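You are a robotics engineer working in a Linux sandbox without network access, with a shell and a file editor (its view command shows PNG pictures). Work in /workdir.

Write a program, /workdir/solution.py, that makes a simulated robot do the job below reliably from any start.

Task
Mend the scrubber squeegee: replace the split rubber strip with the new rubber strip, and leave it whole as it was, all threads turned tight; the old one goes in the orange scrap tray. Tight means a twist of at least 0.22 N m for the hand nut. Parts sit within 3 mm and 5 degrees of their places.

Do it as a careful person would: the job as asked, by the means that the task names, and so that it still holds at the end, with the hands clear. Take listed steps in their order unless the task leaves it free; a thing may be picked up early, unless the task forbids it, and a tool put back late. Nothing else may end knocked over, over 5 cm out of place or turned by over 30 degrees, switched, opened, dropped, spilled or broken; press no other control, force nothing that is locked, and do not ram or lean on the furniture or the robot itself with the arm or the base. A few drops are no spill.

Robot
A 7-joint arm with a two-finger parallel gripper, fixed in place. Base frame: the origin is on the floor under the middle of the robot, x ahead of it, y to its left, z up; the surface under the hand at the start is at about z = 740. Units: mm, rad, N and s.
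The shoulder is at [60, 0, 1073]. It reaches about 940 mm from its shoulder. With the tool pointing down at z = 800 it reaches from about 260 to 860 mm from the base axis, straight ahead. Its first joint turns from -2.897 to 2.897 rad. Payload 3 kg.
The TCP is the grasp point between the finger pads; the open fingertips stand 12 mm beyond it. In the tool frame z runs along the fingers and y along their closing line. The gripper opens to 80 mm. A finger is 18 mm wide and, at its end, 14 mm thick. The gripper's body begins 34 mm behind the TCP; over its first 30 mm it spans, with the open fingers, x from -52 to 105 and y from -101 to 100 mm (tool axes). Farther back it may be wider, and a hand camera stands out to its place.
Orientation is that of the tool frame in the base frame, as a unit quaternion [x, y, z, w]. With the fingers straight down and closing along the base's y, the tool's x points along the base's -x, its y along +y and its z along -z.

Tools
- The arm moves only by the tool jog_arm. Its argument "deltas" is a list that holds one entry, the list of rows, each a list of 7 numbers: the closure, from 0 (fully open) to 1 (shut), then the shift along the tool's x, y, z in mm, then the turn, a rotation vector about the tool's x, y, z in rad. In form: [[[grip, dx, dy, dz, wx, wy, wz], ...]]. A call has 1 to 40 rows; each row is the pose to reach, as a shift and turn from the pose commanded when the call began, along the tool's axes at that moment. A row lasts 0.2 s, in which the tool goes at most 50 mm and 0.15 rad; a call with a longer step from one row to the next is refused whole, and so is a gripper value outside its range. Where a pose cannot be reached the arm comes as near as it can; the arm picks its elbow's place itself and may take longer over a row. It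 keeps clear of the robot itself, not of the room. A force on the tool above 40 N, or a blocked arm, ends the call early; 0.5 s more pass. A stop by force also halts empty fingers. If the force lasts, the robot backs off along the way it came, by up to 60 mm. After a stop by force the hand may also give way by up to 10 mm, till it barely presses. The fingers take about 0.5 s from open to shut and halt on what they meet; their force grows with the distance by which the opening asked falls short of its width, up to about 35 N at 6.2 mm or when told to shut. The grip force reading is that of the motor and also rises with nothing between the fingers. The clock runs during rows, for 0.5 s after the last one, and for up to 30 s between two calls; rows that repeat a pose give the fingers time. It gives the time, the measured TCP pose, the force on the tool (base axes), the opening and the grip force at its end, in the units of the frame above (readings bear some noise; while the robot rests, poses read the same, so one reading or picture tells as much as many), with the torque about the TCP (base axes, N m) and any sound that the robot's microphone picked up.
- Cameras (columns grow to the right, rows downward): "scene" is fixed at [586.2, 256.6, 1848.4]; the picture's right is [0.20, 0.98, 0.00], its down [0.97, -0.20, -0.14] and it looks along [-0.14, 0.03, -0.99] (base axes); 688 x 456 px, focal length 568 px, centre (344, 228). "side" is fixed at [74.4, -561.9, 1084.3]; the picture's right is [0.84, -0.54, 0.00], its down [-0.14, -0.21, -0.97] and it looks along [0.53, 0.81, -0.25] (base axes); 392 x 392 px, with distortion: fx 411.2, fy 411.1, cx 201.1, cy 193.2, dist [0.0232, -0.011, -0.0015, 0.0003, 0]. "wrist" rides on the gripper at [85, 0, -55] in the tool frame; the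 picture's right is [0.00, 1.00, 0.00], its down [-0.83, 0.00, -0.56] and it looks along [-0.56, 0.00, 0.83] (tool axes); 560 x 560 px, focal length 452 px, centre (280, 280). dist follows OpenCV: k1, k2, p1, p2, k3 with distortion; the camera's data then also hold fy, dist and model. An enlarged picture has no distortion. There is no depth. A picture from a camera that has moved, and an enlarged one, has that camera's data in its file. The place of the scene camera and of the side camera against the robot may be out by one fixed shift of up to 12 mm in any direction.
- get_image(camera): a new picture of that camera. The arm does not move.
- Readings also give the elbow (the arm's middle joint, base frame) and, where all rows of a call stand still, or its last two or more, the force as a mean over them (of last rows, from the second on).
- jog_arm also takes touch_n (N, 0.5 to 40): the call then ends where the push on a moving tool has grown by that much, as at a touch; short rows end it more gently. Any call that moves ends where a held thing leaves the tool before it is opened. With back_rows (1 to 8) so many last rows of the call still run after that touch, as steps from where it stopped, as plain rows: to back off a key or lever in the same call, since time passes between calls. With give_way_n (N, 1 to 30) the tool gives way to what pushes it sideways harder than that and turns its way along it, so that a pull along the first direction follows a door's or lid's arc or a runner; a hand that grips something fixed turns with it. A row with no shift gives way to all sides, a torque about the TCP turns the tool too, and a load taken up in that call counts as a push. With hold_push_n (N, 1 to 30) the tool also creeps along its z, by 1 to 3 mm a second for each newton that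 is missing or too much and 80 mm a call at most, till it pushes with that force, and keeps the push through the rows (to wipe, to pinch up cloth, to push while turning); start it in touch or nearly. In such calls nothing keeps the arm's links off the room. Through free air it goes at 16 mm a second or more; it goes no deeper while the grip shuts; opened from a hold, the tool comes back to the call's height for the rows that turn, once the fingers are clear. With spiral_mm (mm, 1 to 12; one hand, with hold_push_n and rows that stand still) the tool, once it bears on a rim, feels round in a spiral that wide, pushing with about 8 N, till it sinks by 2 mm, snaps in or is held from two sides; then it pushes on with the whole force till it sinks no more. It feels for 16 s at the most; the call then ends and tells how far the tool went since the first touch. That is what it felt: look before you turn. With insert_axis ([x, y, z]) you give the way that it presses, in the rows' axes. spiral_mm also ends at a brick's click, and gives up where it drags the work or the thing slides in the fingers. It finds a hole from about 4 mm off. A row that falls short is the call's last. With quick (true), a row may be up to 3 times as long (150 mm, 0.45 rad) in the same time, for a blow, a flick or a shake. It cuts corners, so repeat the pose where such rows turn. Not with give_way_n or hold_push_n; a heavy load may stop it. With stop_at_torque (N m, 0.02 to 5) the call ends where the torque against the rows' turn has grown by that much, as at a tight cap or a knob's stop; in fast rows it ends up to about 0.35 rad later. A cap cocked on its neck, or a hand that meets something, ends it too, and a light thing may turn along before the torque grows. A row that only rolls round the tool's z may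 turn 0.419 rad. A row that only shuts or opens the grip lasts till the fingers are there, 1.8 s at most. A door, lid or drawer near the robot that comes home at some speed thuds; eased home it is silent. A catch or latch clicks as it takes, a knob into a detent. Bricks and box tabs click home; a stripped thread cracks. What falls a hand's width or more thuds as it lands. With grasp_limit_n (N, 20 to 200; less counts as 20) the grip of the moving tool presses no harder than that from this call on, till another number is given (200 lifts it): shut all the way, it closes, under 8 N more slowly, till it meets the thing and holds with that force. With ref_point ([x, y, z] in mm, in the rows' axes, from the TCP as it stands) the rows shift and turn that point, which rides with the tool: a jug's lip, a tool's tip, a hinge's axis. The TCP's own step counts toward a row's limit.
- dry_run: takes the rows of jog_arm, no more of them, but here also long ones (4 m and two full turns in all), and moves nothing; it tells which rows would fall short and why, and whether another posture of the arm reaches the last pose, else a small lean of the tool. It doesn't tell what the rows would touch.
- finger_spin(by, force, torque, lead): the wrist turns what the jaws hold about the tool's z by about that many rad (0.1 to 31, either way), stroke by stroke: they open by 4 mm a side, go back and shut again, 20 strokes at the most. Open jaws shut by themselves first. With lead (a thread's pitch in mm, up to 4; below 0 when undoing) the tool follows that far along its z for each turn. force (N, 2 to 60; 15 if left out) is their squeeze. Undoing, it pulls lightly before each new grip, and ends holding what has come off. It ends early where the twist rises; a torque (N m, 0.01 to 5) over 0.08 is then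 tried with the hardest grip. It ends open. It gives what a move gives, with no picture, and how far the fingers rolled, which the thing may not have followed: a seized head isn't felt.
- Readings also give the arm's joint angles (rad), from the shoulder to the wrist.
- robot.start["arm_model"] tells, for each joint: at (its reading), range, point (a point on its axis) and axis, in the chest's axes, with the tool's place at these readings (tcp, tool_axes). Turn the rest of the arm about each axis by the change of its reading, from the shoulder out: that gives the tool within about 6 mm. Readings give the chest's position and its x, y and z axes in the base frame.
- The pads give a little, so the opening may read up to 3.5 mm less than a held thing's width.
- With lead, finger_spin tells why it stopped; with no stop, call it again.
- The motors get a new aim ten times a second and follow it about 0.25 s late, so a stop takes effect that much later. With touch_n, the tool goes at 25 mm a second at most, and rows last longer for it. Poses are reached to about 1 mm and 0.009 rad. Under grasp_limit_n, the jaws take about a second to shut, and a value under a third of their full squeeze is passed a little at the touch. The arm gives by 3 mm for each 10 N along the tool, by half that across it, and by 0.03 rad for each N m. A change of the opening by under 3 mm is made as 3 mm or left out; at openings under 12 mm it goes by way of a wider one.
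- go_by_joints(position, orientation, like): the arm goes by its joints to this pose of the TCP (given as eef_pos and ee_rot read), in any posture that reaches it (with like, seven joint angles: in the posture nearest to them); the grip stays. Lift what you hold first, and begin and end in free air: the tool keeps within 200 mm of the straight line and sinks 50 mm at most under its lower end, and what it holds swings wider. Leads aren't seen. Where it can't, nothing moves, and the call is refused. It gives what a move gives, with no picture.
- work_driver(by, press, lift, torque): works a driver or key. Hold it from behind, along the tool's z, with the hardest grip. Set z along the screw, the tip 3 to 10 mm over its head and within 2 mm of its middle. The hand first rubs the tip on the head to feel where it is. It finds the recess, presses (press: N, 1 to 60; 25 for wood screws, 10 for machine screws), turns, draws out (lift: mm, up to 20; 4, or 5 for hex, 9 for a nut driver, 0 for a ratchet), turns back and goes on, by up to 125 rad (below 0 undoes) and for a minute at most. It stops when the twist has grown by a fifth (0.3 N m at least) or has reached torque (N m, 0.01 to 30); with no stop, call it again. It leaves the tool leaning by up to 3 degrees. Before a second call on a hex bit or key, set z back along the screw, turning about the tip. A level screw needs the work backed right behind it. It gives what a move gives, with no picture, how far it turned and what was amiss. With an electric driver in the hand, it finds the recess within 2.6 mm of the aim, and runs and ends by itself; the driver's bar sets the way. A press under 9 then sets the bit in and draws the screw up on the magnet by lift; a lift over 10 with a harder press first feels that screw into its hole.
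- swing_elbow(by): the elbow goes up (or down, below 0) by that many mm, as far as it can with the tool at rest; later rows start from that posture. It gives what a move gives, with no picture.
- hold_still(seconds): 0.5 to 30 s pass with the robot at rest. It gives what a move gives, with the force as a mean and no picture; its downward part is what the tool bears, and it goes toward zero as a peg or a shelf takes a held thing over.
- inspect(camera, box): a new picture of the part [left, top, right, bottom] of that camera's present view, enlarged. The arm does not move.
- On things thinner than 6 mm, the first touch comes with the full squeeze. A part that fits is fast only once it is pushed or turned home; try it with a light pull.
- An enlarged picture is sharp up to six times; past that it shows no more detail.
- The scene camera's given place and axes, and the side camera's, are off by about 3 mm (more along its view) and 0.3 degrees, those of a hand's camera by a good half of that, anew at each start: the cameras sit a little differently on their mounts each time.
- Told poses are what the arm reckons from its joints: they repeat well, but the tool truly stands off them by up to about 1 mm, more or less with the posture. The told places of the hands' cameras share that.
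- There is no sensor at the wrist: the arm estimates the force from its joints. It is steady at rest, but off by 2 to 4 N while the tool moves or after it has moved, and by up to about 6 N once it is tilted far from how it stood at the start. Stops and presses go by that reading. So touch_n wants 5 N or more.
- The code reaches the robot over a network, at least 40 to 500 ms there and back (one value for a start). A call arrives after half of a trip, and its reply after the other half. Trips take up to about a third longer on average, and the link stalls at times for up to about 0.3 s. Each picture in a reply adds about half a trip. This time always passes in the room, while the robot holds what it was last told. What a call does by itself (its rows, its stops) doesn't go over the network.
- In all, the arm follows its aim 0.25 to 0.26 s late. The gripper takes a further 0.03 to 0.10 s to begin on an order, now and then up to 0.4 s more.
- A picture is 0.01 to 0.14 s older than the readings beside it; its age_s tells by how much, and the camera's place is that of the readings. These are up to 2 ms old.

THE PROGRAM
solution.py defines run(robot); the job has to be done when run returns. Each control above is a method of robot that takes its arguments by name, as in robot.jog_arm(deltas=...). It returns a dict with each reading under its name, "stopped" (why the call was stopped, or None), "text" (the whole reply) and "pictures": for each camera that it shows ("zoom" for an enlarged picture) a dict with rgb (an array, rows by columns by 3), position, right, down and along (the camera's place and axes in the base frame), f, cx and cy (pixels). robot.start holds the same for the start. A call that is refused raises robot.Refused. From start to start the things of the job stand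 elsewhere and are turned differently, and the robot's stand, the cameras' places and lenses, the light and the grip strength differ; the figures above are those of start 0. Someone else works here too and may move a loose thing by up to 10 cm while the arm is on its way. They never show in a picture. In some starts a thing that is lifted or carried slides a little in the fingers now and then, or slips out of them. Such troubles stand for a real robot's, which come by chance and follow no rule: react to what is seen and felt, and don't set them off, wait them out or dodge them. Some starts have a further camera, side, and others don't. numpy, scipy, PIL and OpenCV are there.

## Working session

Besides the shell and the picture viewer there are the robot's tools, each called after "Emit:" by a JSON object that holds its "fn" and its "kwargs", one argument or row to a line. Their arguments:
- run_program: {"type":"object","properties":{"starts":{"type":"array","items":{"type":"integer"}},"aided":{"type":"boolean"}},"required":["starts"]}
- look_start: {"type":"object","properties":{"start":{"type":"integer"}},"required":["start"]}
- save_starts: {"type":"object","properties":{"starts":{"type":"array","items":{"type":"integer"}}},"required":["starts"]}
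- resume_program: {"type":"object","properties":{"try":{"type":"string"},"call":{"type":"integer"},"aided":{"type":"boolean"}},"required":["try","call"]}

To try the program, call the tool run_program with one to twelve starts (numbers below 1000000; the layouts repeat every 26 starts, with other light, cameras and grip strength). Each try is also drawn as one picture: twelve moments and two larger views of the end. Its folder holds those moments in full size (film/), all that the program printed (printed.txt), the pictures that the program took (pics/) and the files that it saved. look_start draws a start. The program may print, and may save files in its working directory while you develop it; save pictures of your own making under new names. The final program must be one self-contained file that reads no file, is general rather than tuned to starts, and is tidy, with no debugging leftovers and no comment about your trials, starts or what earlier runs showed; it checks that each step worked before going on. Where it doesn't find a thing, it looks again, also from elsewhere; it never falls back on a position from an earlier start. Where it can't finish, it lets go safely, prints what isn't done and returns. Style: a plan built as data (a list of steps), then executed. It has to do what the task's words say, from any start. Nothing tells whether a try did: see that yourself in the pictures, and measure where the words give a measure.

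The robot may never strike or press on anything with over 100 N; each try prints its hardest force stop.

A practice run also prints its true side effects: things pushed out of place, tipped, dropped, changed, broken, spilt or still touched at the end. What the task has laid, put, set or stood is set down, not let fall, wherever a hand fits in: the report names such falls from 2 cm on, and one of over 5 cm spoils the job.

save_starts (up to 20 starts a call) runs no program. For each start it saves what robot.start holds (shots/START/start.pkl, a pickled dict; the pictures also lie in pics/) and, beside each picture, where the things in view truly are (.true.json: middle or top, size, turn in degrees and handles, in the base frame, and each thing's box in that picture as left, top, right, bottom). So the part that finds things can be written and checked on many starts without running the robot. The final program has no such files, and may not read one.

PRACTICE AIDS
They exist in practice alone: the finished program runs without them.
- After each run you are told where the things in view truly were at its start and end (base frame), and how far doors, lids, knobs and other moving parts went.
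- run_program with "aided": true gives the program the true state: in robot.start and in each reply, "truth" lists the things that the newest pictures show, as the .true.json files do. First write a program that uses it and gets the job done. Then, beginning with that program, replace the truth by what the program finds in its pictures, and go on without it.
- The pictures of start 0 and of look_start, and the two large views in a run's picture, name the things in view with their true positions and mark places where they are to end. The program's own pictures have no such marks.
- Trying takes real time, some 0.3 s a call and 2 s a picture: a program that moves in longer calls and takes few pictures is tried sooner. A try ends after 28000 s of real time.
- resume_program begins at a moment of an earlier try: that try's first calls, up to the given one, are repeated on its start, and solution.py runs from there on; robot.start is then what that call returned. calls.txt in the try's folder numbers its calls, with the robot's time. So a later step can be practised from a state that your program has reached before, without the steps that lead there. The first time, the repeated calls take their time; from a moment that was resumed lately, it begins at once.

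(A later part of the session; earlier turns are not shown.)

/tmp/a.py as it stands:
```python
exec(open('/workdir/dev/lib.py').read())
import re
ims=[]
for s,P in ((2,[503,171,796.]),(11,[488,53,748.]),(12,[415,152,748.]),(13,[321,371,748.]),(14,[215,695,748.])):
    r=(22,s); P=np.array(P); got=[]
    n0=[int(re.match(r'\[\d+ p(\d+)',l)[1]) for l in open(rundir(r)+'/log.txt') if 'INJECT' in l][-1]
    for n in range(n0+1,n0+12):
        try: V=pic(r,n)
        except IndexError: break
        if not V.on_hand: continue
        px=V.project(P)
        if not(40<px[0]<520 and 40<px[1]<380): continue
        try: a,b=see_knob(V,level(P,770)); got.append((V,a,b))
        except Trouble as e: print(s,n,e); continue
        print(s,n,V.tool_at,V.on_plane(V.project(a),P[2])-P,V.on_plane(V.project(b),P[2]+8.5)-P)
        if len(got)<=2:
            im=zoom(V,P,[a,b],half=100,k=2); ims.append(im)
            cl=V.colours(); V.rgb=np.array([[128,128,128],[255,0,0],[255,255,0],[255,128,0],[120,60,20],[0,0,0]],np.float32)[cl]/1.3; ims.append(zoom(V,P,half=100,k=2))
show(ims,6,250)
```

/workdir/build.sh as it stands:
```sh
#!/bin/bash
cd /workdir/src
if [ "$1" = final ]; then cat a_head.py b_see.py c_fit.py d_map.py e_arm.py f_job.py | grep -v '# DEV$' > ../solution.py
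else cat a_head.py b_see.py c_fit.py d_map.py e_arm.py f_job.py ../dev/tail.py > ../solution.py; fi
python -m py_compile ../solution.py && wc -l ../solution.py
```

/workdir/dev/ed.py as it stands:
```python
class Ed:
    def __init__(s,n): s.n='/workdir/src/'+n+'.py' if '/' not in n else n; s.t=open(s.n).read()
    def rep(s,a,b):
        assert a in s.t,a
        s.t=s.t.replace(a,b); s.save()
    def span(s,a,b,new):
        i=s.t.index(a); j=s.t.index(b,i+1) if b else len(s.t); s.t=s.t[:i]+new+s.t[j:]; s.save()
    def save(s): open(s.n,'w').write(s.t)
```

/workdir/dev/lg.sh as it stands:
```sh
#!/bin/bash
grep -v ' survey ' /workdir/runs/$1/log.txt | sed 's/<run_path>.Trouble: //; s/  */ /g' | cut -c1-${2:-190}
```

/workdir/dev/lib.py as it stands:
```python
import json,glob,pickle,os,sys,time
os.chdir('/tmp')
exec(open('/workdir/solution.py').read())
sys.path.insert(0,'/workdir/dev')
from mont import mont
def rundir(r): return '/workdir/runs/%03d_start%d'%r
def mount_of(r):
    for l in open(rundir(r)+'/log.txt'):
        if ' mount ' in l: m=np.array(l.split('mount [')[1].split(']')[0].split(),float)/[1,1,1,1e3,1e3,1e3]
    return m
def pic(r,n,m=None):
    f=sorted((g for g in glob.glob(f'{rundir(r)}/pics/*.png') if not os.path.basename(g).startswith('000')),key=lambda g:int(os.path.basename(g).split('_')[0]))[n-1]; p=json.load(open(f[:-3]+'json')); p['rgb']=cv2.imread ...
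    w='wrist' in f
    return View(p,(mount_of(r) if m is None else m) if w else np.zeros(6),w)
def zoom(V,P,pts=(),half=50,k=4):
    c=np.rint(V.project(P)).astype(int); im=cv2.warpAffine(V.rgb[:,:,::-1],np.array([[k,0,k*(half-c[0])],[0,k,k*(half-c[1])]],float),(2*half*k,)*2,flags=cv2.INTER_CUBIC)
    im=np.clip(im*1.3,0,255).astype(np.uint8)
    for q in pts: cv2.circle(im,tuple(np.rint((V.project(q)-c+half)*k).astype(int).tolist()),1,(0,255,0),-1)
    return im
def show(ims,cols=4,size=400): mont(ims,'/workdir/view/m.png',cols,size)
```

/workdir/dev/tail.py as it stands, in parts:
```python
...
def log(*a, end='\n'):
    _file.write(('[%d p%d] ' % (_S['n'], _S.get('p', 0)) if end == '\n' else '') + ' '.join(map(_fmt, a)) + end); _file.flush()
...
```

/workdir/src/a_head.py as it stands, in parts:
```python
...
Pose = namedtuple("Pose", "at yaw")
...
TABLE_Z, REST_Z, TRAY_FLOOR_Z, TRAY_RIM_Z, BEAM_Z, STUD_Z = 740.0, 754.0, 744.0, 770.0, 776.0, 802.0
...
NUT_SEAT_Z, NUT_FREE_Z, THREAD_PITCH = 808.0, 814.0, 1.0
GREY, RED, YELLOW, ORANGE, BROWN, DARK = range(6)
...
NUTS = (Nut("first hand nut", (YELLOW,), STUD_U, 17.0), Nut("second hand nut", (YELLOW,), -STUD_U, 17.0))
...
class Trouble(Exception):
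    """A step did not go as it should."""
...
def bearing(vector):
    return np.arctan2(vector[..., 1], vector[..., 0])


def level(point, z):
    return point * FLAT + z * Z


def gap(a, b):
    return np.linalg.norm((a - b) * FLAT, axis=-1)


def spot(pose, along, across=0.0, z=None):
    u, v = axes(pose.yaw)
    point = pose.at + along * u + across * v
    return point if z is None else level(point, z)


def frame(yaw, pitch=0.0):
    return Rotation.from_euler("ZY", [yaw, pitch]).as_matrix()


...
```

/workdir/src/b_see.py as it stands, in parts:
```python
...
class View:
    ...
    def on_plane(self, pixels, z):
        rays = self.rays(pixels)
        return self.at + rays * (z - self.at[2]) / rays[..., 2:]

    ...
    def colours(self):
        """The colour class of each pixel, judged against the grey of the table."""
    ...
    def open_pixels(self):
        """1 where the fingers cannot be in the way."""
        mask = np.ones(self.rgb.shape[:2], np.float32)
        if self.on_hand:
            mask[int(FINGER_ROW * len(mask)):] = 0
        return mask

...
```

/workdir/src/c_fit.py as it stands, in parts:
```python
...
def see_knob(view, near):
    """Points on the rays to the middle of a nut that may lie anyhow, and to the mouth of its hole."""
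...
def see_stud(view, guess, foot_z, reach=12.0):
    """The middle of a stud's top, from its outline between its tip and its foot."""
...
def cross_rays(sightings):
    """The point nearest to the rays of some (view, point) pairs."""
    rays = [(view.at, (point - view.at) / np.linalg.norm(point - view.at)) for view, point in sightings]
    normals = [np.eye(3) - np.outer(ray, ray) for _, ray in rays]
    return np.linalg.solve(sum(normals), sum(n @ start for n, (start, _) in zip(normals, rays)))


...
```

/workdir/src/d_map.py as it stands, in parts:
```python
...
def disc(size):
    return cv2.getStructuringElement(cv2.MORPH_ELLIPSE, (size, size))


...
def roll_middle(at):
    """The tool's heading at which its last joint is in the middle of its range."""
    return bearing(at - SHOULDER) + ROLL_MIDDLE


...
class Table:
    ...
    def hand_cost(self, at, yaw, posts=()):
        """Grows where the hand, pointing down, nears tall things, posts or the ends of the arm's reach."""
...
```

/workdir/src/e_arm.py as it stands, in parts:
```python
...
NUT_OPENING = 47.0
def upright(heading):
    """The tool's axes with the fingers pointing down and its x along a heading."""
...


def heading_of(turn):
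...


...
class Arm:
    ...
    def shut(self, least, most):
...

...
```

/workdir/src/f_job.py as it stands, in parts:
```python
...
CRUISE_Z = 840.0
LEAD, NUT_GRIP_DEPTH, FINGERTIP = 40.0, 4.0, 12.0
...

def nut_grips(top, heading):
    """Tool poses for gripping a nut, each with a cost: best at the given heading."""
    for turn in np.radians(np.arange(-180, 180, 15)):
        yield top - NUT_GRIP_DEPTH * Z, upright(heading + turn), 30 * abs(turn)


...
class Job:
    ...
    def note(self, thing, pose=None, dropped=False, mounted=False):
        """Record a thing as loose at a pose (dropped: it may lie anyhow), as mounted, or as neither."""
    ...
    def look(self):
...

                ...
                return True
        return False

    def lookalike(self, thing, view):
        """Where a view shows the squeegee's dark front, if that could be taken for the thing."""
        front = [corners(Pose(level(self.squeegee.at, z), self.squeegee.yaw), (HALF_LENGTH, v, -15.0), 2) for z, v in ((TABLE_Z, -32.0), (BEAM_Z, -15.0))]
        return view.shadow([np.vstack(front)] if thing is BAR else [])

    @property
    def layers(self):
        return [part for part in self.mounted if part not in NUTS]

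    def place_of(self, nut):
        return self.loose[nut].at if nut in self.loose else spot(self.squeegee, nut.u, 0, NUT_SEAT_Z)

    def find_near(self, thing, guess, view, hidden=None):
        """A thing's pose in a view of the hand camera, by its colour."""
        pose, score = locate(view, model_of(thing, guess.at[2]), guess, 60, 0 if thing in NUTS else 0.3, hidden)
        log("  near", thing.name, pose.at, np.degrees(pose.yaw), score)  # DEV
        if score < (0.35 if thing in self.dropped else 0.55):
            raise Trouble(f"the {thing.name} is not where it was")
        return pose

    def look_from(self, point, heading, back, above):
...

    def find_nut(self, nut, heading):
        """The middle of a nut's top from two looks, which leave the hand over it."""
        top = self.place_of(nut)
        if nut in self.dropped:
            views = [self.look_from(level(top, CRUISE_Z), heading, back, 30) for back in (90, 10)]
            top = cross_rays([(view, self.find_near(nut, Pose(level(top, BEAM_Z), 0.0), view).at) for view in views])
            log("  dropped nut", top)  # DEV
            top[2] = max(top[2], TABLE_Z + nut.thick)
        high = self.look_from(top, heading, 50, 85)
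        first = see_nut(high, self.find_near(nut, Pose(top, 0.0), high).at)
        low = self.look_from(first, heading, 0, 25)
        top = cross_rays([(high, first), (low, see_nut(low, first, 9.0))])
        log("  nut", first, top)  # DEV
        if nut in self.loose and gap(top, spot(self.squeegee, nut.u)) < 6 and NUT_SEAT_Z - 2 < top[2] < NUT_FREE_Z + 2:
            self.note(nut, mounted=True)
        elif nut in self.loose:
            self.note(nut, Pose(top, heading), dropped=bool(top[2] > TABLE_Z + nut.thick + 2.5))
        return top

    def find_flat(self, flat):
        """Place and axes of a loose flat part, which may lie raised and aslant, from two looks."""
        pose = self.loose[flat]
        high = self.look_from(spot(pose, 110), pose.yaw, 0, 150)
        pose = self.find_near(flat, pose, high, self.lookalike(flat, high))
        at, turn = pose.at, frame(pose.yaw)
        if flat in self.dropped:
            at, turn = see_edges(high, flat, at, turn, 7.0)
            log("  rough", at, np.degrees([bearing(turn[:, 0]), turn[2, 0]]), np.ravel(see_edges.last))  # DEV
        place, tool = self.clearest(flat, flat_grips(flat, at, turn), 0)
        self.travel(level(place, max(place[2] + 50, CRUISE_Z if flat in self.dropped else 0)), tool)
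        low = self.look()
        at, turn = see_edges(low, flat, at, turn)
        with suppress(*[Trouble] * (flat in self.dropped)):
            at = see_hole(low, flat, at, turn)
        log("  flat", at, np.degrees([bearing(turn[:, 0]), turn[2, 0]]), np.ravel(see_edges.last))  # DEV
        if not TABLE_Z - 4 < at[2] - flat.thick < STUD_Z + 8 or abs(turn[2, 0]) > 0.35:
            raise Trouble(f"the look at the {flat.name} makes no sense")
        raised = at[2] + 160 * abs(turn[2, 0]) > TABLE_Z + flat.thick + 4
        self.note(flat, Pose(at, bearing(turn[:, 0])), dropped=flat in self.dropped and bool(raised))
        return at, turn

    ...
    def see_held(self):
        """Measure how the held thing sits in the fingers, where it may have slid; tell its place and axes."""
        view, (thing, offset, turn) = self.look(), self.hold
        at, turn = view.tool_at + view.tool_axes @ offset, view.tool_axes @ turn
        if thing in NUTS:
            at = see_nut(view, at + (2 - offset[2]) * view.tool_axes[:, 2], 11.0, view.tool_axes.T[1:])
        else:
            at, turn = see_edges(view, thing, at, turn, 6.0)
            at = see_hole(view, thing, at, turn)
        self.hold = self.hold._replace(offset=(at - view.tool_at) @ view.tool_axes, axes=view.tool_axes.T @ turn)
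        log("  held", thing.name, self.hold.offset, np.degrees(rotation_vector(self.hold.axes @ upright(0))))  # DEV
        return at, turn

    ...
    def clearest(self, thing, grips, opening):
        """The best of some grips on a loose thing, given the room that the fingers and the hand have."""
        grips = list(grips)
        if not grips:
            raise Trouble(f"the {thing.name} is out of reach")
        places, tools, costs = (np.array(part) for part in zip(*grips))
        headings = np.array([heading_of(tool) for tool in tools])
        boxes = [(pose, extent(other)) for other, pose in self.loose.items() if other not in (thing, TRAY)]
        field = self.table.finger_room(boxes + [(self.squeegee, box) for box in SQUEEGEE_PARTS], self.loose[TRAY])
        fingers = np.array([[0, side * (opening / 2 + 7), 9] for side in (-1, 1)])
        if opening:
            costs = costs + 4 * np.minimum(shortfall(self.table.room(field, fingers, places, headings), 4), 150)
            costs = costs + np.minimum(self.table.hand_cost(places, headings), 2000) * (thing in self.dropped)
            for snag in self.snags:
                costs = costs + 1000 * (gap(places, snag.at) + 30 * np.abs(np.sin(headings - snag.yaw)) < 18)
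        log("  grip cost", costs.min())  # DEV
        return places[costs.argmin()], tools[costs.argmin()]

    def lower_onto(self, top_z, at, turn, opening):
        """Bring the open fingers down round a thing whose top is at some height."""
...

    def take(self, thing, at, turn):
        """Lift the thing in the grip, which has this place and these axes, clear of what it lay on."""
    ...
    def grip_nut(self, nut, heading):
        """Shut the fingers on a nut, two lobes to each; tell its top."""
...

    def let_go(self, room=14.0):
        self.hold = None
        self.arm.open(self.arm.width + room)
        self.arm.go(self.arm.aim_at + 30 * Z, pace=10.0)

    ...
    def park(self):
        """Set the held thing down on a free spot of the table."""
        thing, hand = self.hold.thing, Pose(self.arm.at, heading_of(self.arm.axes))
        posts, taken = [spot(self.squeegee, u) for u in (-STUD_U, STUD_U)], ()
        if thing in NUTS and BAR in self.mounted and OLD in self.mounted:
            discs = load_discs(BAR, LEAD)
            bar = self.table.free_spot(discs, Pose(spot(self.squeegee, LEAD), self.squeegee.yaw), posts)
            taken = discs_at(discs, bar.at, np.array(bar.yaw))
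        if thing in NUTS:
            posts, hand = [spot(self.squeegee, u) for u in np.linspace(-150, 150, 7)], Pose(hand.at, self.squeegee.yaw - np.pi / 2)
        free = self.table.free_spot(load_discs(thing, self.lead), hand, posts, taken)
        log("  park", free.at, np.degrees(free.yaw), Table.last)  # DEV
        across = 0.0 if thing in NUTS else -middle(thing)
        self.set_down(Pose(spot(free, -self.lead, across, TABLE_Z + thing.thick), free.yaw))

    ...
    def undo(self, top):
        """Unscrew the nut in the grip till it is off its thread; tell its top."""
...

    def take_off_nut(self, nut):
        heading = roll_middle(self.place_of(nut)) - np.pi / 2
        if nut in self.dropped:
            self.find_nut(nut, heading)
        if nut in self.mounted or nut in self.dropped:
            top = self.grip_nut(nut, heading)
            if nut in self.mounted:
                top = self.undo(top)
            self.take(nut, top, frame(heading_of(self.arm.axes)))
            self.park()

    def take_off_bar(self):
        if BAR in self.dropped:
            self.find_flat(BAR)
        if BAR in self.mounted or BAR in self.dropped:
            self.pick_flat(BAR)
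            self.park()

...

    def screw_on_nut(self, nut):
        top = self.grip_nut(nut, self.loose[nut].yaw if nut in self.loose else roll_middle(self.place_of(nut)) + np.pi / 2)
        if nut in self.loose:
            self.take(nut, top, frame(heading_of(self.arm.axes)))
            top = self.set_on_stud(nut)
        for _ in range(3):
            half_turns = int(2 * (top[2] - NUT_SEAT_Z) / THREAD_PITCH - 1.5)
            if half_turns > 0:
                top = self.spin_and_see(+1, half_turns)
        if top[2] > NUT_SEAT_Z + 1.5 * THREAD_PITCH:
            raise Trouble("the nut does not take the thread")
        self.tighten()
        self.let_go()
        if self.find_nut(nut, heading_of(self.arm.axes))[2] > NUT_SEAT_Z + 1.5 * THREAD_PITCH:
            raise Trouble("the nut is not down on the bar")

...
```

View /workdir/view/m.png

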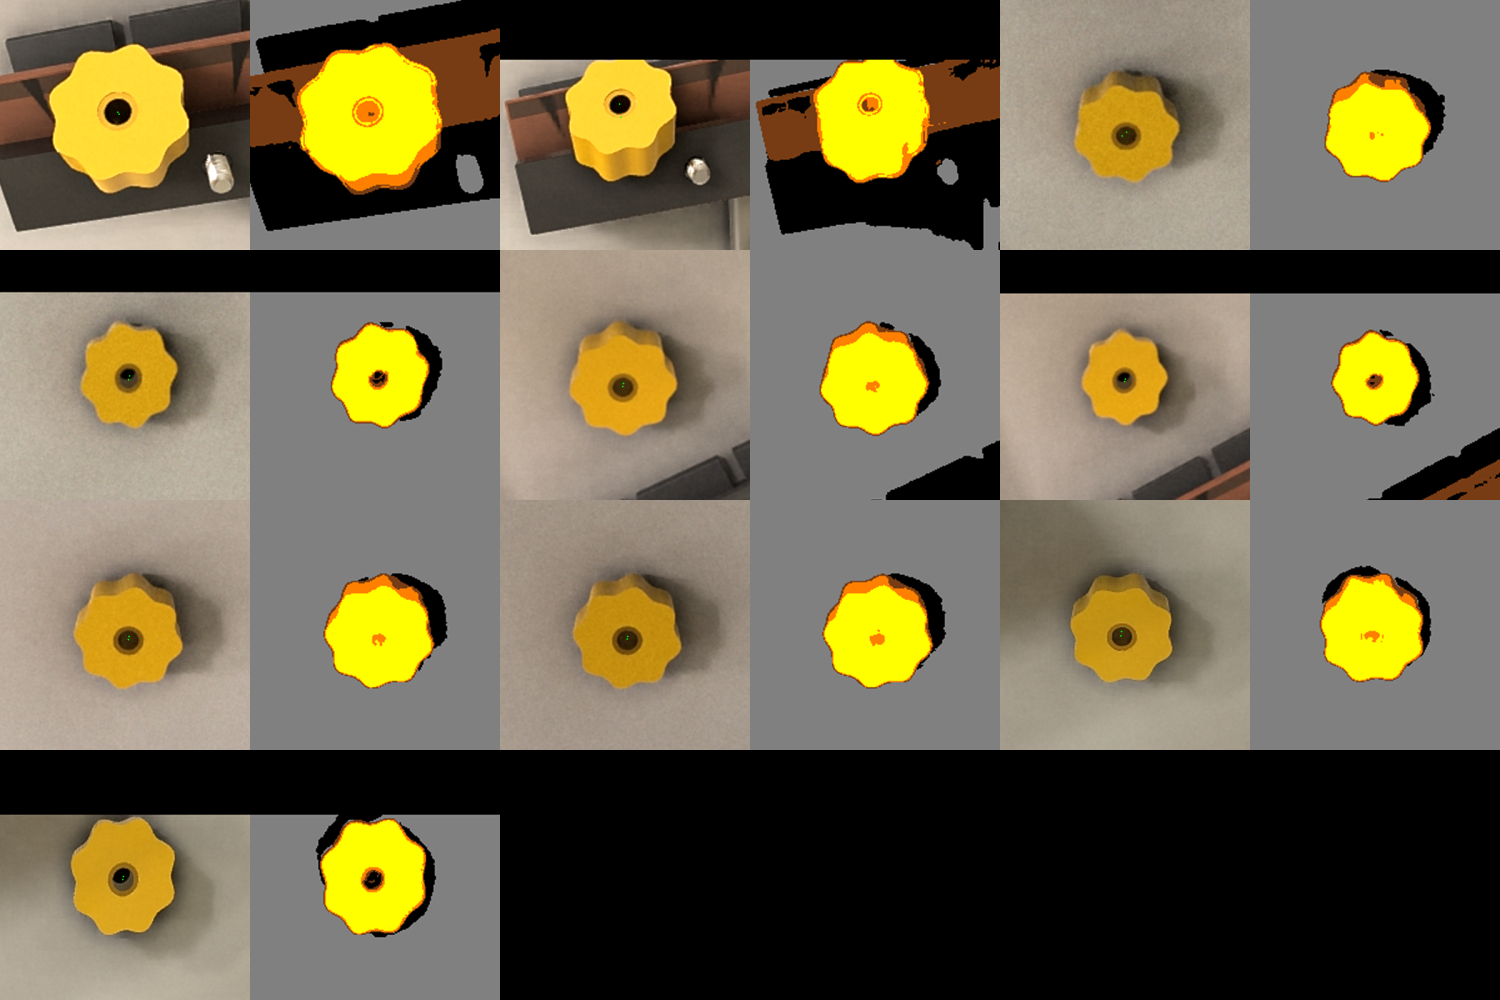

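```bash
cd /workdir/src; PYTHONPATH=../dev python - <<'E'
from ed import Ed
c=Ed('c_fit')
c.span('def see_knob(','def see_stud(','''def see_knob(view, near):
    """Points on the rays to the middle of a nut that may lie anyhow, and to the mouth of its hole."""
    coloured = (np.isin(view.colours(), (YELLOW, ORANGE)) * view.open_pixels()).astype(np.uint8)
    contours, _ = cv2.findContours(cv2.morphologyEx(coloured, cv2.MORPH_OPEN, disc(9)), cv2.RETR_EXTERNAL, cv2.CHAIN_APPROX_SIMPLE)
    cell, knobs = (np.linalg.norm(near - view.at) / view.f) ** 2, []
    for contour in contours:
        if 400 < cv2.contourArea(contour) * cell < 3500:
            knob = cv2.fillConvexPoly(np.zeros_like(coloured), cv2.convexHull(contour), 1)
            hole = cv2.erode(knob, disc(11)) & (view.rgb[..., 0] < 0.55 * np.median(view.rgb[knob > 0, 0]))
            parts = (knob, hole if hole.sum() * cell > 8 else knob)
            knobs.append([view.on_plane(np.argwhere(part).mean(0)[::-1], near[2]) for part in parts])
    knobs = sorted((knob for knob in knobs if gap(knob[0], near) < 70), key=lambda knob: gap(knob[0], near))
    if not knobs:
        raise Trouble("the nut is not where it fell")
    return knobs[0]


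''')
E
cd ..; ./build.sh; python /tmp/a.py
```

```text
1343 ../solution.py
2 21 [524.6  159.94 871.43] [-2.64 -0.15  0.  ] [-6.44  2.18  8.5 ]
2 22 [550.94 135.08 939.69] [-1.95 -0.05  0.  ] [-3.    3.21  8.5 ]
2 25 [523.92 159.55 870.5 ] [-2.5 -0.3  0. ] [-6.95  1.66  8.5 ]
2 26 [550.7  134.62 936.83] [-1.83  0.22  0.  ] [-1.95  3.58  8.5 ]
2 29 [524.22 159.77 871.23] [-2.65 -0.12  0.  ] [-7.42  1.7   8.5 ]
11 21 [494.81  46.59 869.66] [ 1.46 -0.47  0.  ] [-2.19  2.77  8.5 ]
11 22 [521.91  13.04 918.11] [1.15 1.33 0.  ] [0.32 0.91 8.5 ]
11 23 [477.22  58.52 858.15] [1.56 0.01 0.  ] [-6.83  8.45  8.5 ]
11 26 [495.93  46.91 870.03] [ 1.8  -0.12  0.  ] [-1.41  2.89  8.5 ]
11 27 [521.33  14.06 921.46] [1.34 1.4  0.  ] [0.51 1.1  8.5 ]
11 28 [475.34  59.09 861.14] [ 1.64 -0.16  0.  ] [-6.75  8.24  8.5 ]
12 21 [424.52 145.52 870.07] [ 1.32 -1.19  0.  ] [ 0.15 -1.07  8.5 ]
12 22 [451.38 124.84 948.55] [ 1.06 -0.54  0.  ] [ 0.22 -1.09  8.5 ]
12 25 [424.52 145.27 870.27] [ 1.18 -1.16  0.  ] [ 0.02 -0.97  8.5 ]
12 26 [448.57 126.49 954.69] [ 1.07 -0.49  0.  ] [ 0.16 -1.13  8.5 ]
12 29 [423.56 145.63 870.58] [ 1.45 -1.34  0.  ] [ 0.25 -1.16  8.5 ]
13 21 [332.86 375.61 869.96] [2.2  1.69 0.  ] [1.18 1.34 8.5 ]
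13 25 [333.75 375.12 870.67] [2.23 1.35 0.  ] [0.8  1.05 8.5 ]
13 29 [333.55 375.05 870.91] [2.32 1.36 0.  ] [0.8  1.19 8.5 ]
14 29 [224.29 699.15 869.86] [ 1.46 -0.22  0.  ] [ 0.6  -0.68  8.5 ]
14 30 [273.51 715.37 898.38] [ 0.57 -0.1   0.  ] [ 0.68 -0.86  8.5 ]
14 33 [223.79 698.36 870.23] [1.74 0.18 0.  ] [ 0.85 -0.44  8.5 ]
14 34 [275.97 714.69 893.93] [0.29 0.01 0.  ] [ 0.29 -0.95  8.5 ]
14 37 [224.04 699.52 870.49] [ 1.68 -0.08  0.  ] [ 0.76 -0.67  8.5 ]
```

```bash
cd /workdir/src; PYTHONPATH=../dev python - <<'E'
from ed import Ed
c=Ed('c_fit')
c.span('def see_knob(','def see_stud(','''def blob_near(view, mask, near, reach, least, most):
    """Hull and place of the blob of a mask that is nearest to a point, among those of some area in square mm."""
    contours, _ = cv2.findContours(cv2.morphologyEx(mask.astype(np.uint8), cv2.MORPH_OPEN, disc(7)), cv2.RETR_EXTERNAL, cv2.CHAIN_APPROX_SIMPLE)
    cell, best = (np.linalg.norm(near - view.at) / view.f) ** 2, (None, None)
    for contour in contours:
        if least < cv2.contourArea(contour) * cell < most:
            hull = cv2.fillConvexPoly(np.zeros(mask.shape, np.uint8), cv2.convexHull(contour), 1)
            place = view.on_plane(np.argwhere(hull).mean(0)[::-1], near[2])
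            if gap(place, near) < reach:
                reach, best = gap(place, near), (hull, place)
    return best


def see_knob(view, near):
    """Points on the rays to the middle of a nut that may lie anyhow, and to the mouth of its hole."""
    knob, centre = blob_near(view, np.isin(view.colours(), (YELLOW, ORANGE)) * view.open_pixels(), near, 70, 400, 3500)
    if knob is None:
        raise Trouble("the nut is not where it fell")
    red = view.rgb[..., 0]
    hole, mouth = blob_near(view, knob & (red < 0.6 * np.median(red[knob > 0])), centre, 12, 8, 90)
    return centre, centre if hole is None else mouth


''')
E
cd ..; ./build.sh; python /tmp/a.py
```

```text
1349 ../solution.py
2 21 [524.6  159.94 871.43] [-2.63 -0.14  0.  ] [-7.41  1.49  8.5 ]
2 22 [550.94 135.08 939.69] [-1.91 -0.05  0.  ] [-6.83  0.89  8.5 ]
2 25 [523.92 159.55 870.5 ] [-2.51 -0.29  0.  ] [-7.27  1.31  8.5 ]
2 26 [550.7  134.62 936.83] [-1.83  0.22  0.  ] [-6.64  1.02  8.5 ]
2 29 [524.22 159.77 871.23] [-2.65 -0.1   0.  ] [-7.44  1.5   8.5 ]
11 21 [494.81  46.59 869.66] [ 1.33 -0.43  0.  ] [0.2  0.52 8.5 ]
11 22 [521.91  13.04 918.11] [1.2  1.32 0.  ] [0.34 0.8  8.5 ]
11 23 [477.22  58.52 858.15] [1.57 0.02 0.  ] [0.28 0.77 8.5 ]
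11 26 [495.93  46.91 870.03] [ 1.78 -0.08  0.  ] [0.51 0.93 8.5 ]
11 27 [521.33  14.06 921.46] [1.36 1.39 0.  ] [0.52 1.07 8.5 ]
11 28 [475.34  59.09 861.14] [ 1.65 -0.15  0.  ] [0.39 0.5  8.5 ]
12 21 [424.52 145.52 870.07] [ 1.32 -1.18  0.  ] [ 0.16 -1.09  8.5 ]
12 22 [451.38 124.84 948.55] [ 1.06 -0.55  0.  ] [ 0.17 -1.24  8.5 ]
12 25 [424.52 145.27 870.27] [ 1.17 -1.15  0.  ] [ 0.01 -1.02  8.5 ]
12 26 [448.57 126.49 954.69] [ 1.06 -0.47  0.  ] [ 0.16 -1.26  8.5 ]
12 29 [423.56 145.63 870.58] [ 1.43 -1.31  0.  ] [ 0.26 -1.18  8.5 ]
13 21 [332.86 375.61 869.96] [2.13 1.71 0.  ] [1.07 1.28 8.5 ]
13 25 [333.75 375.12 870.67] [2.22 1.36 0.  ] [1.19 0.92 8.5 ]
13 29 [333.55 375.05 870.91] [2.32 1.36 0.  ] [0.98 1.06 8.5 ]
14 29 [224.29 699.15 869.86] [ 1.47 -0.21  0.  ] [ 0.59 -0.67  8.5 ]
14 30 [273.51 715.37 898.38] [ 0.57 -0.09  0.  ] [ 0.67 -0.87  8.5 ]
14 33 [223.79 698.36 870.23] [1.72 0.15 0.  ] [ 0.77 -0.38  8.5 ]
14 34 [275.97 714.69 893.93] [0.28 0.01 0.  ] [ 0.47 -0.8   8.5 ]
14 37 [224.04 699.52 870.49] [ 1.65 -0.07  0.  ] [ 0.77 -0.65  8.5 ]
```

```bash
cd /workdir/src; PYTHONPATH=../dev python - <<'E'
from ed import Ed
j=Ed('f_job')
j.rep('''def nut_grips(top, heading):
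    """Tool poses for gripping a nut, each with a cost: best at the given heading."""
    for turn in np.radians(np.arange(-180, 180, 15)):
        yield top - NUT_GRIP_DEPTH * Z, upright(heading + turn), 30 * abs(turn)
''','''def nut_grips(top, heading, slant=0.0):
    """Tool poses for gripping a nut, each with a cost: best at the given heading, the more so if it slants that way."""
    for turn in np.radians(np.arange(-180, 180, 15)):
        yield top - NUT_GRIP_DEPTH * Z, upright(heading + turn), 30 * abs(turn) + 200 * slant * np.sin(turn) ** 2
''')
j.rep('''        if score < (0.35 if thing in self.dropped else 0.55):''','''        if score < (0.35 if thing in self.dropped and thing not in NUTS else 0.55):''')
j.span('''        top = self.place_of(nut)
        if nut in self.dropped:''','''        high = self.look_from(top, heading, 50, 85)''','''        top = self.place_of(nut)
        self.dropped |= {nut} & set(self.loose)
''')
j.rep('''    def find_flat(self, flat):''','''    def find_fallen(self, nut, heading):
        """The middle of a nut that may lie anyhow and the mouth of its hole, from two looks."""
        near = level(self.place_of(nut), BEAM_Z)
        views = [self.look_from(level(near, CRUISE_Z), heading, back, 30) for back in (40, -35)]
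        centre, mouth = (cross_rays(zip(views, points)) for points in zip(*(see_knob(view, near) for view in views)))
        log("  dropped nut", centre, mouth - centre)  # DEV
        if not TABLE_Z < centre[2] < NUT_FREE_Z:
            raise Trouble(f"the look at the {nut.name} makes no sense")
        return centre, mouth

    def find_flat(self, flat):''')
j.rep('''            costs = costs + np.minimum(self.table.hand_cost(places, headings), 2000) * (thing in self.dropped)
''','''            if thing in self.dropped or thing in NUTS:
                costs = costs + np.minimum(0.3 * self.table.hand_cost(places, headings, self.posts * (places[:, 2].min() < BEAM_Z)), 4000)
'''.replace("self.posts * (places[:, 2].min() < BEAM_Z)","self.posts if places[:, 2].min() < BEAM_Z else ()"))
j.rep('''    def place_of(self, nut):''','''    @property
    def posts(self):
        """Points along the squeegee's top, which the hand has to keep off when it is low."""
        return [spot(self.squeegee, u) for u in np.linspace(-150, 150, 7)]

    def place_of(self, nut):''')
j.rep('''            posts, hand = [spot(self.squeegee, u) for u in np.linspace(-150, 150, 7)], Pose(''','''            posts, hand = self.posts, Pose(''')
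j.rep('''        if thing in NUTS:
            view = self.look()
            at, tool_at''','''        if thing in NUTS and thing not in self.dropped:
            view = self.look()
            at, tool_at''')
j.rep('''    def let_go(self, room=14.0):''','''    def retrieve(self, nut):
        """Look at a nut that fell; unless it stands on the table or on its stud, move it to a free spot."""
        heading = roll_middle(self.place_of(nut)) - np.pi / 2
        centre, mouth = self.find_fallen(nut, heading)
        top, slant = centre + 7 * Z, gap(mouth, centre)
        self.note(nut, Pose(top, heading), dropped=True)
        if slant < 2:
            top = self.find_nut(nut, heading)
        if nut in self.dropped:
            at, turn = self.clearest(nut, nut_grips(top, bearing(mouth - centre), slant), NUT_OPENING + 2)
            self.lower_onto(top[2], at, turn, NUT_OPENING + 2)
            self.arm.shut(24, 38)
            self.take(nut, top, frame(heading_of(turn)))
            self.park()

    def let_go(self, room=14.0):''')
j.span('''    def take_off_nut(''','''    def take_off_bar(''','''    def take_off_nut(self, nut):
        if nut in self.dropped:
            self.retrieve(nut)
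        if nut in self.mounted:
            top = self.undo(self.grip_nut(nut, roll_middle(self.place_of(nut)) - np.pi / 2))
            self.take(nut, top, frame(heading_of(self.arm.axes)))
            self.park()

''')
j.rep('''    def screw_on_nut(self, nut):
''','''    def screw_on_nut(self, nut):
        if nut in self.dropped:
            self.retrieve(nut)
''')
E
cd ..; ./build.sh
```

```text
1375 ../solution.py
```

Emit:
{"fn": "run_program", "kwargs": {
  "starts": [2,10,11,12,13,14],
  "aided": true
}}

```text
start 2: the program ran to its end; ended at 1234 s after 678 calls; force stops 0; side effects: none; picture: runs/023_start2/film.png
truly, at the start (base frame, mm): scrubber squeegee middle [568.0, 281.0, 771.0], turned -105.0 degrees; new rubber strip middle [588.0, 509.0, 756.0], turned 164.0 degrees; clamp bar middle [555.0, 285.0, 786.0], turned -105.0 degrees; hand nut middle [580.0, 381.0, 799.0], turned -105.0 degrees; hand nut middle [529.0, 188.0, 799.0], turned -105.0 degrees; split rubber strip middle [547.0, 286.0, 778.0], turned -105.0 degrees; orange scrap tray top [470.0, -54.0, 744.0], turned -106.0 degrees
truly, at the end (base frame, mm): scrubber squeegee middle [564.0, 277.0, 771.0], turned -105.0 degrees; new rubber strip middle [544.0, 284.0, 778.0], turned -105.0 degrees; clamp bar middle [550.0, 281.0, 786.0], turned -106.0 degrees; hand nut middle [577.0, 377.0, 799.0], turned -150.0 degrees; hand nut middle [524.0, 185.0, 799.0], turned -28.0 degrees; split rubber strip middle [471.0, -53.0, 746.0], turned 165.0 degrees; orange scrap tray top [470.0, -54.0, 744.0], turned -106.0 degrees; scrap tray middle [470.0, -54.0, 755.0], turned -106.0 degrees
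take off the first hand nut: the part slipped out of the fingers
take off the second hand nut: the part slipped out of the fingers
lay the new strip on the studs: the part slipped out of the fingers
lay the new strip on the studs: the part slipped out of the fingers
lay the clamp bar on the studs: the part slipped out of the fingers
The squeegee is mended.

start 10: the program ran to its end; ended at 1172 s after 680 calls; force stops 1, the hardest at 40 N; side effects: none; picture: runs/023_start10/film.png
truly, at the start (base frame, mm): scrubber squeegee middle [213.0, 650.0, 771.0], turned -52.0 degrees; new rubber strip middle [20.0, 781.0, 756.0], turned -147.0 degrees; clamp bar middle [202.0, 641.0, 786.0], turned -52.0 degrees; hand nut middle [141.0, 720.0, 799.0], turned -52.0 degrees; hand nut middle [264.0, 563.0, 799.0], turned -52.0 degrees; split rubber strip middle [196.0, 637.0, 778.0], turned -52.0 degrees; orange scrap tray top [507.0, 291.0, 744.0], turned -37.0 degrees
truly, at the end (base frame, mm): scrubber squeegee middle [240.0, 714.0, 771.0], turned -10.0 degrees; new rubber strip middle [235.0, 693.0, 778.0], turned -10.0 degrees; clamp bar middle [237.0, 701.0, 786.0], turned -10.0 degrees; hand nut middle [139.0, 718.0, 799.0], turned -149.0 degrees; hand nut middle [336.0, 683.0, 799.0], turned -31.0 degrees; split rubber strip middle [507.0, 291.0, 746.0], turned -128.0 degrees; orange scrap tray top [507.0, 291.0, 744.0], turned -37.0 degrees
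take off the first hand nut: stopped in row 1: the force on the tool passed its limit at 40 N (the readings are from after the stop); the commanded pose is now the measured one
lay the new strip on the studs: the part slipped out of the fingers
lay the new strip on the studs: the studs are not where they should be
lay the new strip on the studs: the part slipped out of the fingers
lay the clamp bar on the studs: the part slipped out of the fingers
screw the second hand nut on tight: the part slipped out of the fingers
screw the second hand nut on tight: the part slipped out of the fingers
screw the second hand nut on tight: stopped in row 4: the held thing left the tool; the commanded pose is now the measured one
The squeegee is mended.

start 11: the program ran to its end; ended at 752 s after 421 calls; force stops 0; side effects: none; picture: runs/023_start11/film.png
truly, at the start (base frame, mm): scrubber squeegee middle [461.0, 211.0, 771.0], turned -107.0 degrees; new rubber strip middle [537.0, 512.0, 756.0], turned 163.0 degrees; clamp bar middle [448.0, 215.0, 786.0], turned -107.0 degrees; hand nut middle [477.0, 311.0, 799.0], turned -107.0 degrees; hand nut middle [419.0, 119.0, 799.0], turned -107.0 degrees; split rubber strip middle [441.0, 217.0, 778.0], turned -107.0 degrees; orange scrap tray top [487.0, -124.0, 744.0], turned -79.0 degrees; strip rest middle [537.0, 512.0, 747.0], turned 163.0 degrees
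truly, at the end (base frame, mm): scrubber squeegee middle [463.0, 214.0, 771.0], turned -107.0 degrees; new rubber strip middle [509.0, 474.0, 754.0], turned -163.0 degrees; clamp bar middle [361.0, 298.0, 745.0], turned -107.0 degrees; hand nut middle [327.0, 391.0, 748.0], turned -84.0 degrees; hand nut middle [489.0, 53.0, 748.0], turned 154.0 degrees; split rubber strip middle [489.0, -124.0, 746.0], turned -170.0 degrees; orange scrap tray top [487.0, -124.0, 744.0], turned -79.0 degrees; strip rest middle [538.0, 522.0, 747.0], turned 162.0 degrees; squeegee leaflet middle [723.0, 201.0, 873.0], turned -94.0 degrees
take off the first hand nut: the part slipped out of the fingers
lay the new strip on the studs: the studs are not where they should be
lay the new strip on the studs: the new strip does not go over the studs
lay the new strip on the studs: the studs are not where they should be
lay the new strip on the studs: the part slipped out of the fingers
lay the new strip on the studs: there is no free spot on the table
lay the new strip on the studs: the studs are not where they should be
lay the new strip on the studs: the part slipped out of the fingers
lay the new strip on the studs: there is no free spot on the table
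Not done: lay the new strip on the studs; lay the clamp bar on the studs; screw the first hand nut on tight; screw the second hand nut on tight; stand clear

start 12: the program ran to its end; ended at 992 s after 622 calls; force stops 0; side effects: none; picture: runs/023_start12/film.png
truly, at the start (base frame, mm): scrubber squeegee middle [492.0, 263.0, 771.0], turned -82.0 degrees; new rubber strip middle [435.0, 568.0, 756.0], turned -172.0 degrees; clamp bar middle [478.0, 261.0, 786.0], turned -82.0 degrees; hand nut middle [464.0, 360.0, 799.0], turned -82.0 degrees; hand nut middle [492.0, 162.0, 799.0], turned -82.0 degrees; split rubber strip middle [471.0, 260.0, 778.0], turned -82.0 degrees; orange scrap tray top [513.0, -10.0, 744.0], turned -92.0 degrees; strip rest middle [435.0, 568.0, 747.0], turned -172.0 degrees
truly, at the end (base frame, mm): scrubber squeegee middle [491.0, 257.0, 771.0], turned -83.0 degrees; new rubber strip middle [469.0, 255.0, 778.0], turned -83.0 degrees; clamp bar middle [476.0, 256.0, 786.0], turned -83.0 degrees; hand nut middle [465.0, 355.0, 799.0], turned 86.0 degrees; hand nut middle [488.0, 156.0, 799.0], turned 144.0 degrees; split rubber strip middle [515.0, -9.0, 746.0], turned 178.0 degrees; orange scrap tray top [513.0, -10.0, 744.0], turned -92.0 degrees; scrap tray middle [513.0, -10.0, 755.0], turned -92.0 degrees
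take off the first hand nut: the part slipped out of the fingers
take off the clamp bar: the part slipped out of the fingers
put the split strip in the scrap tray: the part slipped out of the fingers
lay the clamp bar on the studs: the part slipped out of the fingers
lay the clamp bar on the studs: the part slipped out of the fingers
The squeegee is mended.

start 13: the program ran to its end; ended at 983 s after 644 calls; force stops 0; side effects: none; picture: runs/023_start13/film.png
truly, at the start (base frame, mm): scrubber squeegee middle [342.0, 543.0, 771.0], turned -41.0 degrees; new rubber strip middle [100.0, 737.0, 756.0], turned -131.0 degrees; clamp bar middle [333.0, 532.0, 786.0], turned -41.0 degrees; hand nut middle [258.0, 598.0, 799.0], turned -41.0 degrees; hand nut middle [408.0, 467.0, 799.0], turned -41.0 degrees; split rubber strip middle [328.0, 527.0, 778.0], turned -41.0 degrees; orange scrap tray top [548.0, 334.0, 744.0], turned -36.0 degrees
truly, at the end (base frame, mm): scrubber squeegee middle [349.0, 551.0, 771.0], turned -45.0 degrees; new rubber strip middle [334.0, 537.0, 778.0], turned -45.0 degrees; clamp bar middle [338.0, 541.0, 786.0], turned -45.0 degrees; hand nut middle [268.0, 612.0, 799.0], turned 30.0 degrees; hand nut middle [409.0, 471.0, 799.0], turned -4.0 degrees; split rubber strip middle [549.0, 337.0, 746.0], turned -123.0 degrees; orange scrap tray top [548.0, 334.0, 744.0], turned -36.0 degrees
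take off the first hand nut: the part slipped out of the fingers
take off the second hand nut: the part slipped out of the fingers
lay the new strip on the studs: the part slipped out of the fingers
screw the first hand nut on tight: the part slipped out of the fingers
screw the second hand nut on tight: the part slipped out of the fingers
screw the second hand nut on tight: the part slipped out of the fingers
The squeegee is mended.

start 14: the program ran to its end; ended at 973 s after 634 calls; force stops 0; side effects: none; picture: runs/023_start14/film.png
truly, at the start (base frame, mm): scrubber squeegee middle [343.0, 558.0, 771.0], turned -29.0 degrees; new rubber strip middle [64.0, 694.0, 756.0], turned -119.0 degrees; clamp bar middle [336.0, 546.0, 786.0], turned -29.0 degrees; hand nut middle [248.0, 593.0, 799.0], turned -29.0 degrees; hand nut middle [424.0, 498.0, 799.0], turned -29.0 degrees; split rubber strip middle [332.0, 539.0, 778.0], turned -29.0 degrees; orange scrap tray top [577.0, 341.0, 744.0], turned -39.0 degrees
truly, at the end (base frame, mm): scrubber squeegee middle [344.0, 555.0, 771.0], turned -29.0 degrees; new rubber strip middle [333.0, 537.0, 778.0], turned -29.0 degrees; clamp bar middle [337.0, 542.0, 786.0], turned -29.0 degrees; hand nut middle [250.0, 592.0, 799.0], turned -35.0 degrees; hand nut middle [424.0, 493.0, 799.0], turned -48.0 degrees; split rubber strip middle [578.0, 339.0, 746.0], turned -129.0 degrees; orange scrap tray top [578.0, 341.0, 744.0], turned -39.0 degrees
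take off the second hand nut: the part slipped out of the fingers
take off the clamp bar: the part slipped out of the fingers
put the split strip in the scrap tray: the part slipped out of the fingers
put the split strip in the scrap tray: the part slipped out of the fingers
put the split strip in the scrap tray: the part slipped out of the fingers
The squeegee is mended.
```

```bash
cd /workdir; dev/lg.sh 023_start10 200 | sed -n 1,40p; dev/lg.sh 022_start10 200 | sed -n 1,16p; grep -h 'T scrubber' runs/023_start10/log.txt
```

```text
[0 p0] STEP gauge the cameras
[1 p0] T hand nut [264. 563. 799. -52. 0.]
[5 p2] near first hand nut [258.91 558.06 808. ] 0.00 0.88
[15 p7] near second hand nut [142.48 723.2 808. ] 0.00 0.85
[23 p11] mount [-1.38 -2.46 -2.76 -2.9 -1.44 -1.53] [[263.05 562.14 807.84] [139.99 719.19 808.11]] 199.52 [[-4.86 -0.91 -0.16] [-5.49 -2.01 0.11]]
[23 p11] STEP take off the first hand nut
[31 p13] near first hand nut [264.73 562.58 808. ] 0.00 0.88
[33 p14] nut [263.71 561.98 808. ] [263.78 562.16 807.51]
[33 p14] grip cost 0.00
[37 p14] STOP stopped in row 1: the force on the tool passed its limit at 40 N (the readings are from after the stop); the commanded pose is now the measured one [264.8 561.6 804.2] [-0.5 -1.2 -0.5]
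[37 p14] TROUBLE stopped in row 1: the force on the tool passed its limit at 40 N (the readings are from after the stop); the commanded pose is now the measured one < carry_out take_off_nut grip_nut s
[47 p16] near first hand nut [264.56 561.17 808. ] 0.00 0.88
[49 p17] nut [263.78 560.35 808. ] [263.75 560.35 808.07]
[49 p17] grip cost 0.00
[77 p19] nut top [262.36 559.88 813.03] [263.7 560.6 809.5]
[89 p20] T in hand hand nut [-0.6 -0.22 3.3 0. ]
[90 p21] held first hand nut [-2.05 0.19 -3.74] [-0.22 -0.23 0. ]
[90 p21] park [276.63 424.37 755. ] -132.25 150.07
[93 p22] held first hand nut [-2.05 0.19 -3.7 ] [-0.22 -0.23 -0. ]
[95 p22] set down short -0.11
[96 p22] T hand nut [276. 424. 748. 165. 0.]
[97 p22] STEP take off the second hand nut
[105 p24] near second hand nut [141.1 719.57 808. ] 0.00 0.89
[107 p25] nut [140.62 718.59 808. ] [140.51 718.66 808.13]
[107 p25] grip cost 0.00
[115 p25] T clamp bar [199. 637. 786. -52. 0.]
[115 p25] T split rubber strip [193. 633. 778. -52. 0.]
[116 p25] T scrubber squeegee [211. 648. 771. -53. 0.]
[135 p27] nut top [138.88 718.49 813.53] [140.1 719.3 809.2]
[148 p29] held second hand nut [-1.27 0.07 -3.74] [ 0.24 -0.08 -0. ]
[148 p29] park [ 7.82 615.93 755. ] -143.29 166.49
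[151 p30] held second hand nut [-1.27 0.07 -3.7 ] [ 0.24 -0.08 -0. ]
[153 p30] set down short 0.27
[154 p30] T hand nut [ 7. 616. 748. 149. 0.]
[155 p30] STEP take off the clamp bar
[165 p33] studs [[137.83 717.42 802. ] [259.36 558.58 802. ]] 200.00
[165 p33] grip cost 0.00
[170 p33] T in hand clamp bar [-39.02 0.26 8.7 0. ]
[171 p34] held clamp bar [-39.04 0.25 3.42] [ 0.11 0.04 -0.26]
[171 p34] park [133.78 544.41 755. ] -52.98 108.17
[0 p0] STEP gauge the cameras
[1 p0] T hand nut [264. 563. 799. -52. 0.]
[5 p2] near first hand nut [258.91 558.06 808. ] 0.00 0.88
[15 p7] near second hand nut [142.48 723.2 808. ] 0.00 0.86
[23 p11] mount [-1.54 -2.47 -2.79 -2.85 -0.55 -1.85] [[263.25 562.18 807.83] [139.92 719.29 807.96]] 199.73 [[-4.67 -0.88 -0.17] [-5.56 -1.91 -0.04]]
[23 p11] STEP take off the first hand nut
[31 p13] near first hand nut [264.73 562.58 808. ] 0.00 0.88
[33 p14] nut [263.75 561.76 808. ] [263.58 561.93 808.29]
[33 p14] grip cost 0.00
[61 p16] nut top [262.58 560.51 812.81] [263.1 561.8 810.1]
[73 p17] T in hand hand nut [-0.02 -0.29 3.9 0. ]
[74 p18] held first hand nut [-0.62 0.09 -4.16] [-0.1 -0.46 0. ]
[74 p18] park [192.64 436.49 755. ] -142.25 144.58
[77 p19] held first hand nut [-0.62 0.13 -4.16] [-0.1 -0.46 -0. ]
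[79 p19] set down short 0.34
[80 p19] T hand nut [193. 436. 748. 158. 0.]
[116 p25]     T scrubber squeegee [211. 648. 771. -53. 0.]
0.03/0.0 -0.11/0.0 0.09/0.0 -0.17/0.0 -0.02/0.0 -0.17/0.0 -0.27/0.0 -0.08/0.0 0.06/0.0 -0.06/0.0 -0.06/0.0 0.02/0.0 -0.15/0.0 -0.01/0.0 0.00/0.0 -0.10/0.0 -0.01/0.0 -0.08/0.0 [440 p93]     T scrubber squeegee [210. 645. 771. -54. 0.]
[610 p123]     T scrubber squeegee [244. 714. 771. -10. 0.]
-0.17/0.0 -0.14/0.0 -0.04/0.0 -0.16/0.0 -0.11/0.0 -0.08/0.0 0.06/0.0 0.05/0.0 -0.06/0.0 -0.01/0.0 -0.14/0.0 -0.10/0.0 -0.25/0.0 0.01/0.0 -0.07/0.0 -0.09/0.3 -0.21/0.0 -0.03/0.0 0.07/0.0 -0.14/0.3 -0.23/0.3 [659 p128]     T scrubber squeegee [241. 714. 771. -9. 0.]
```

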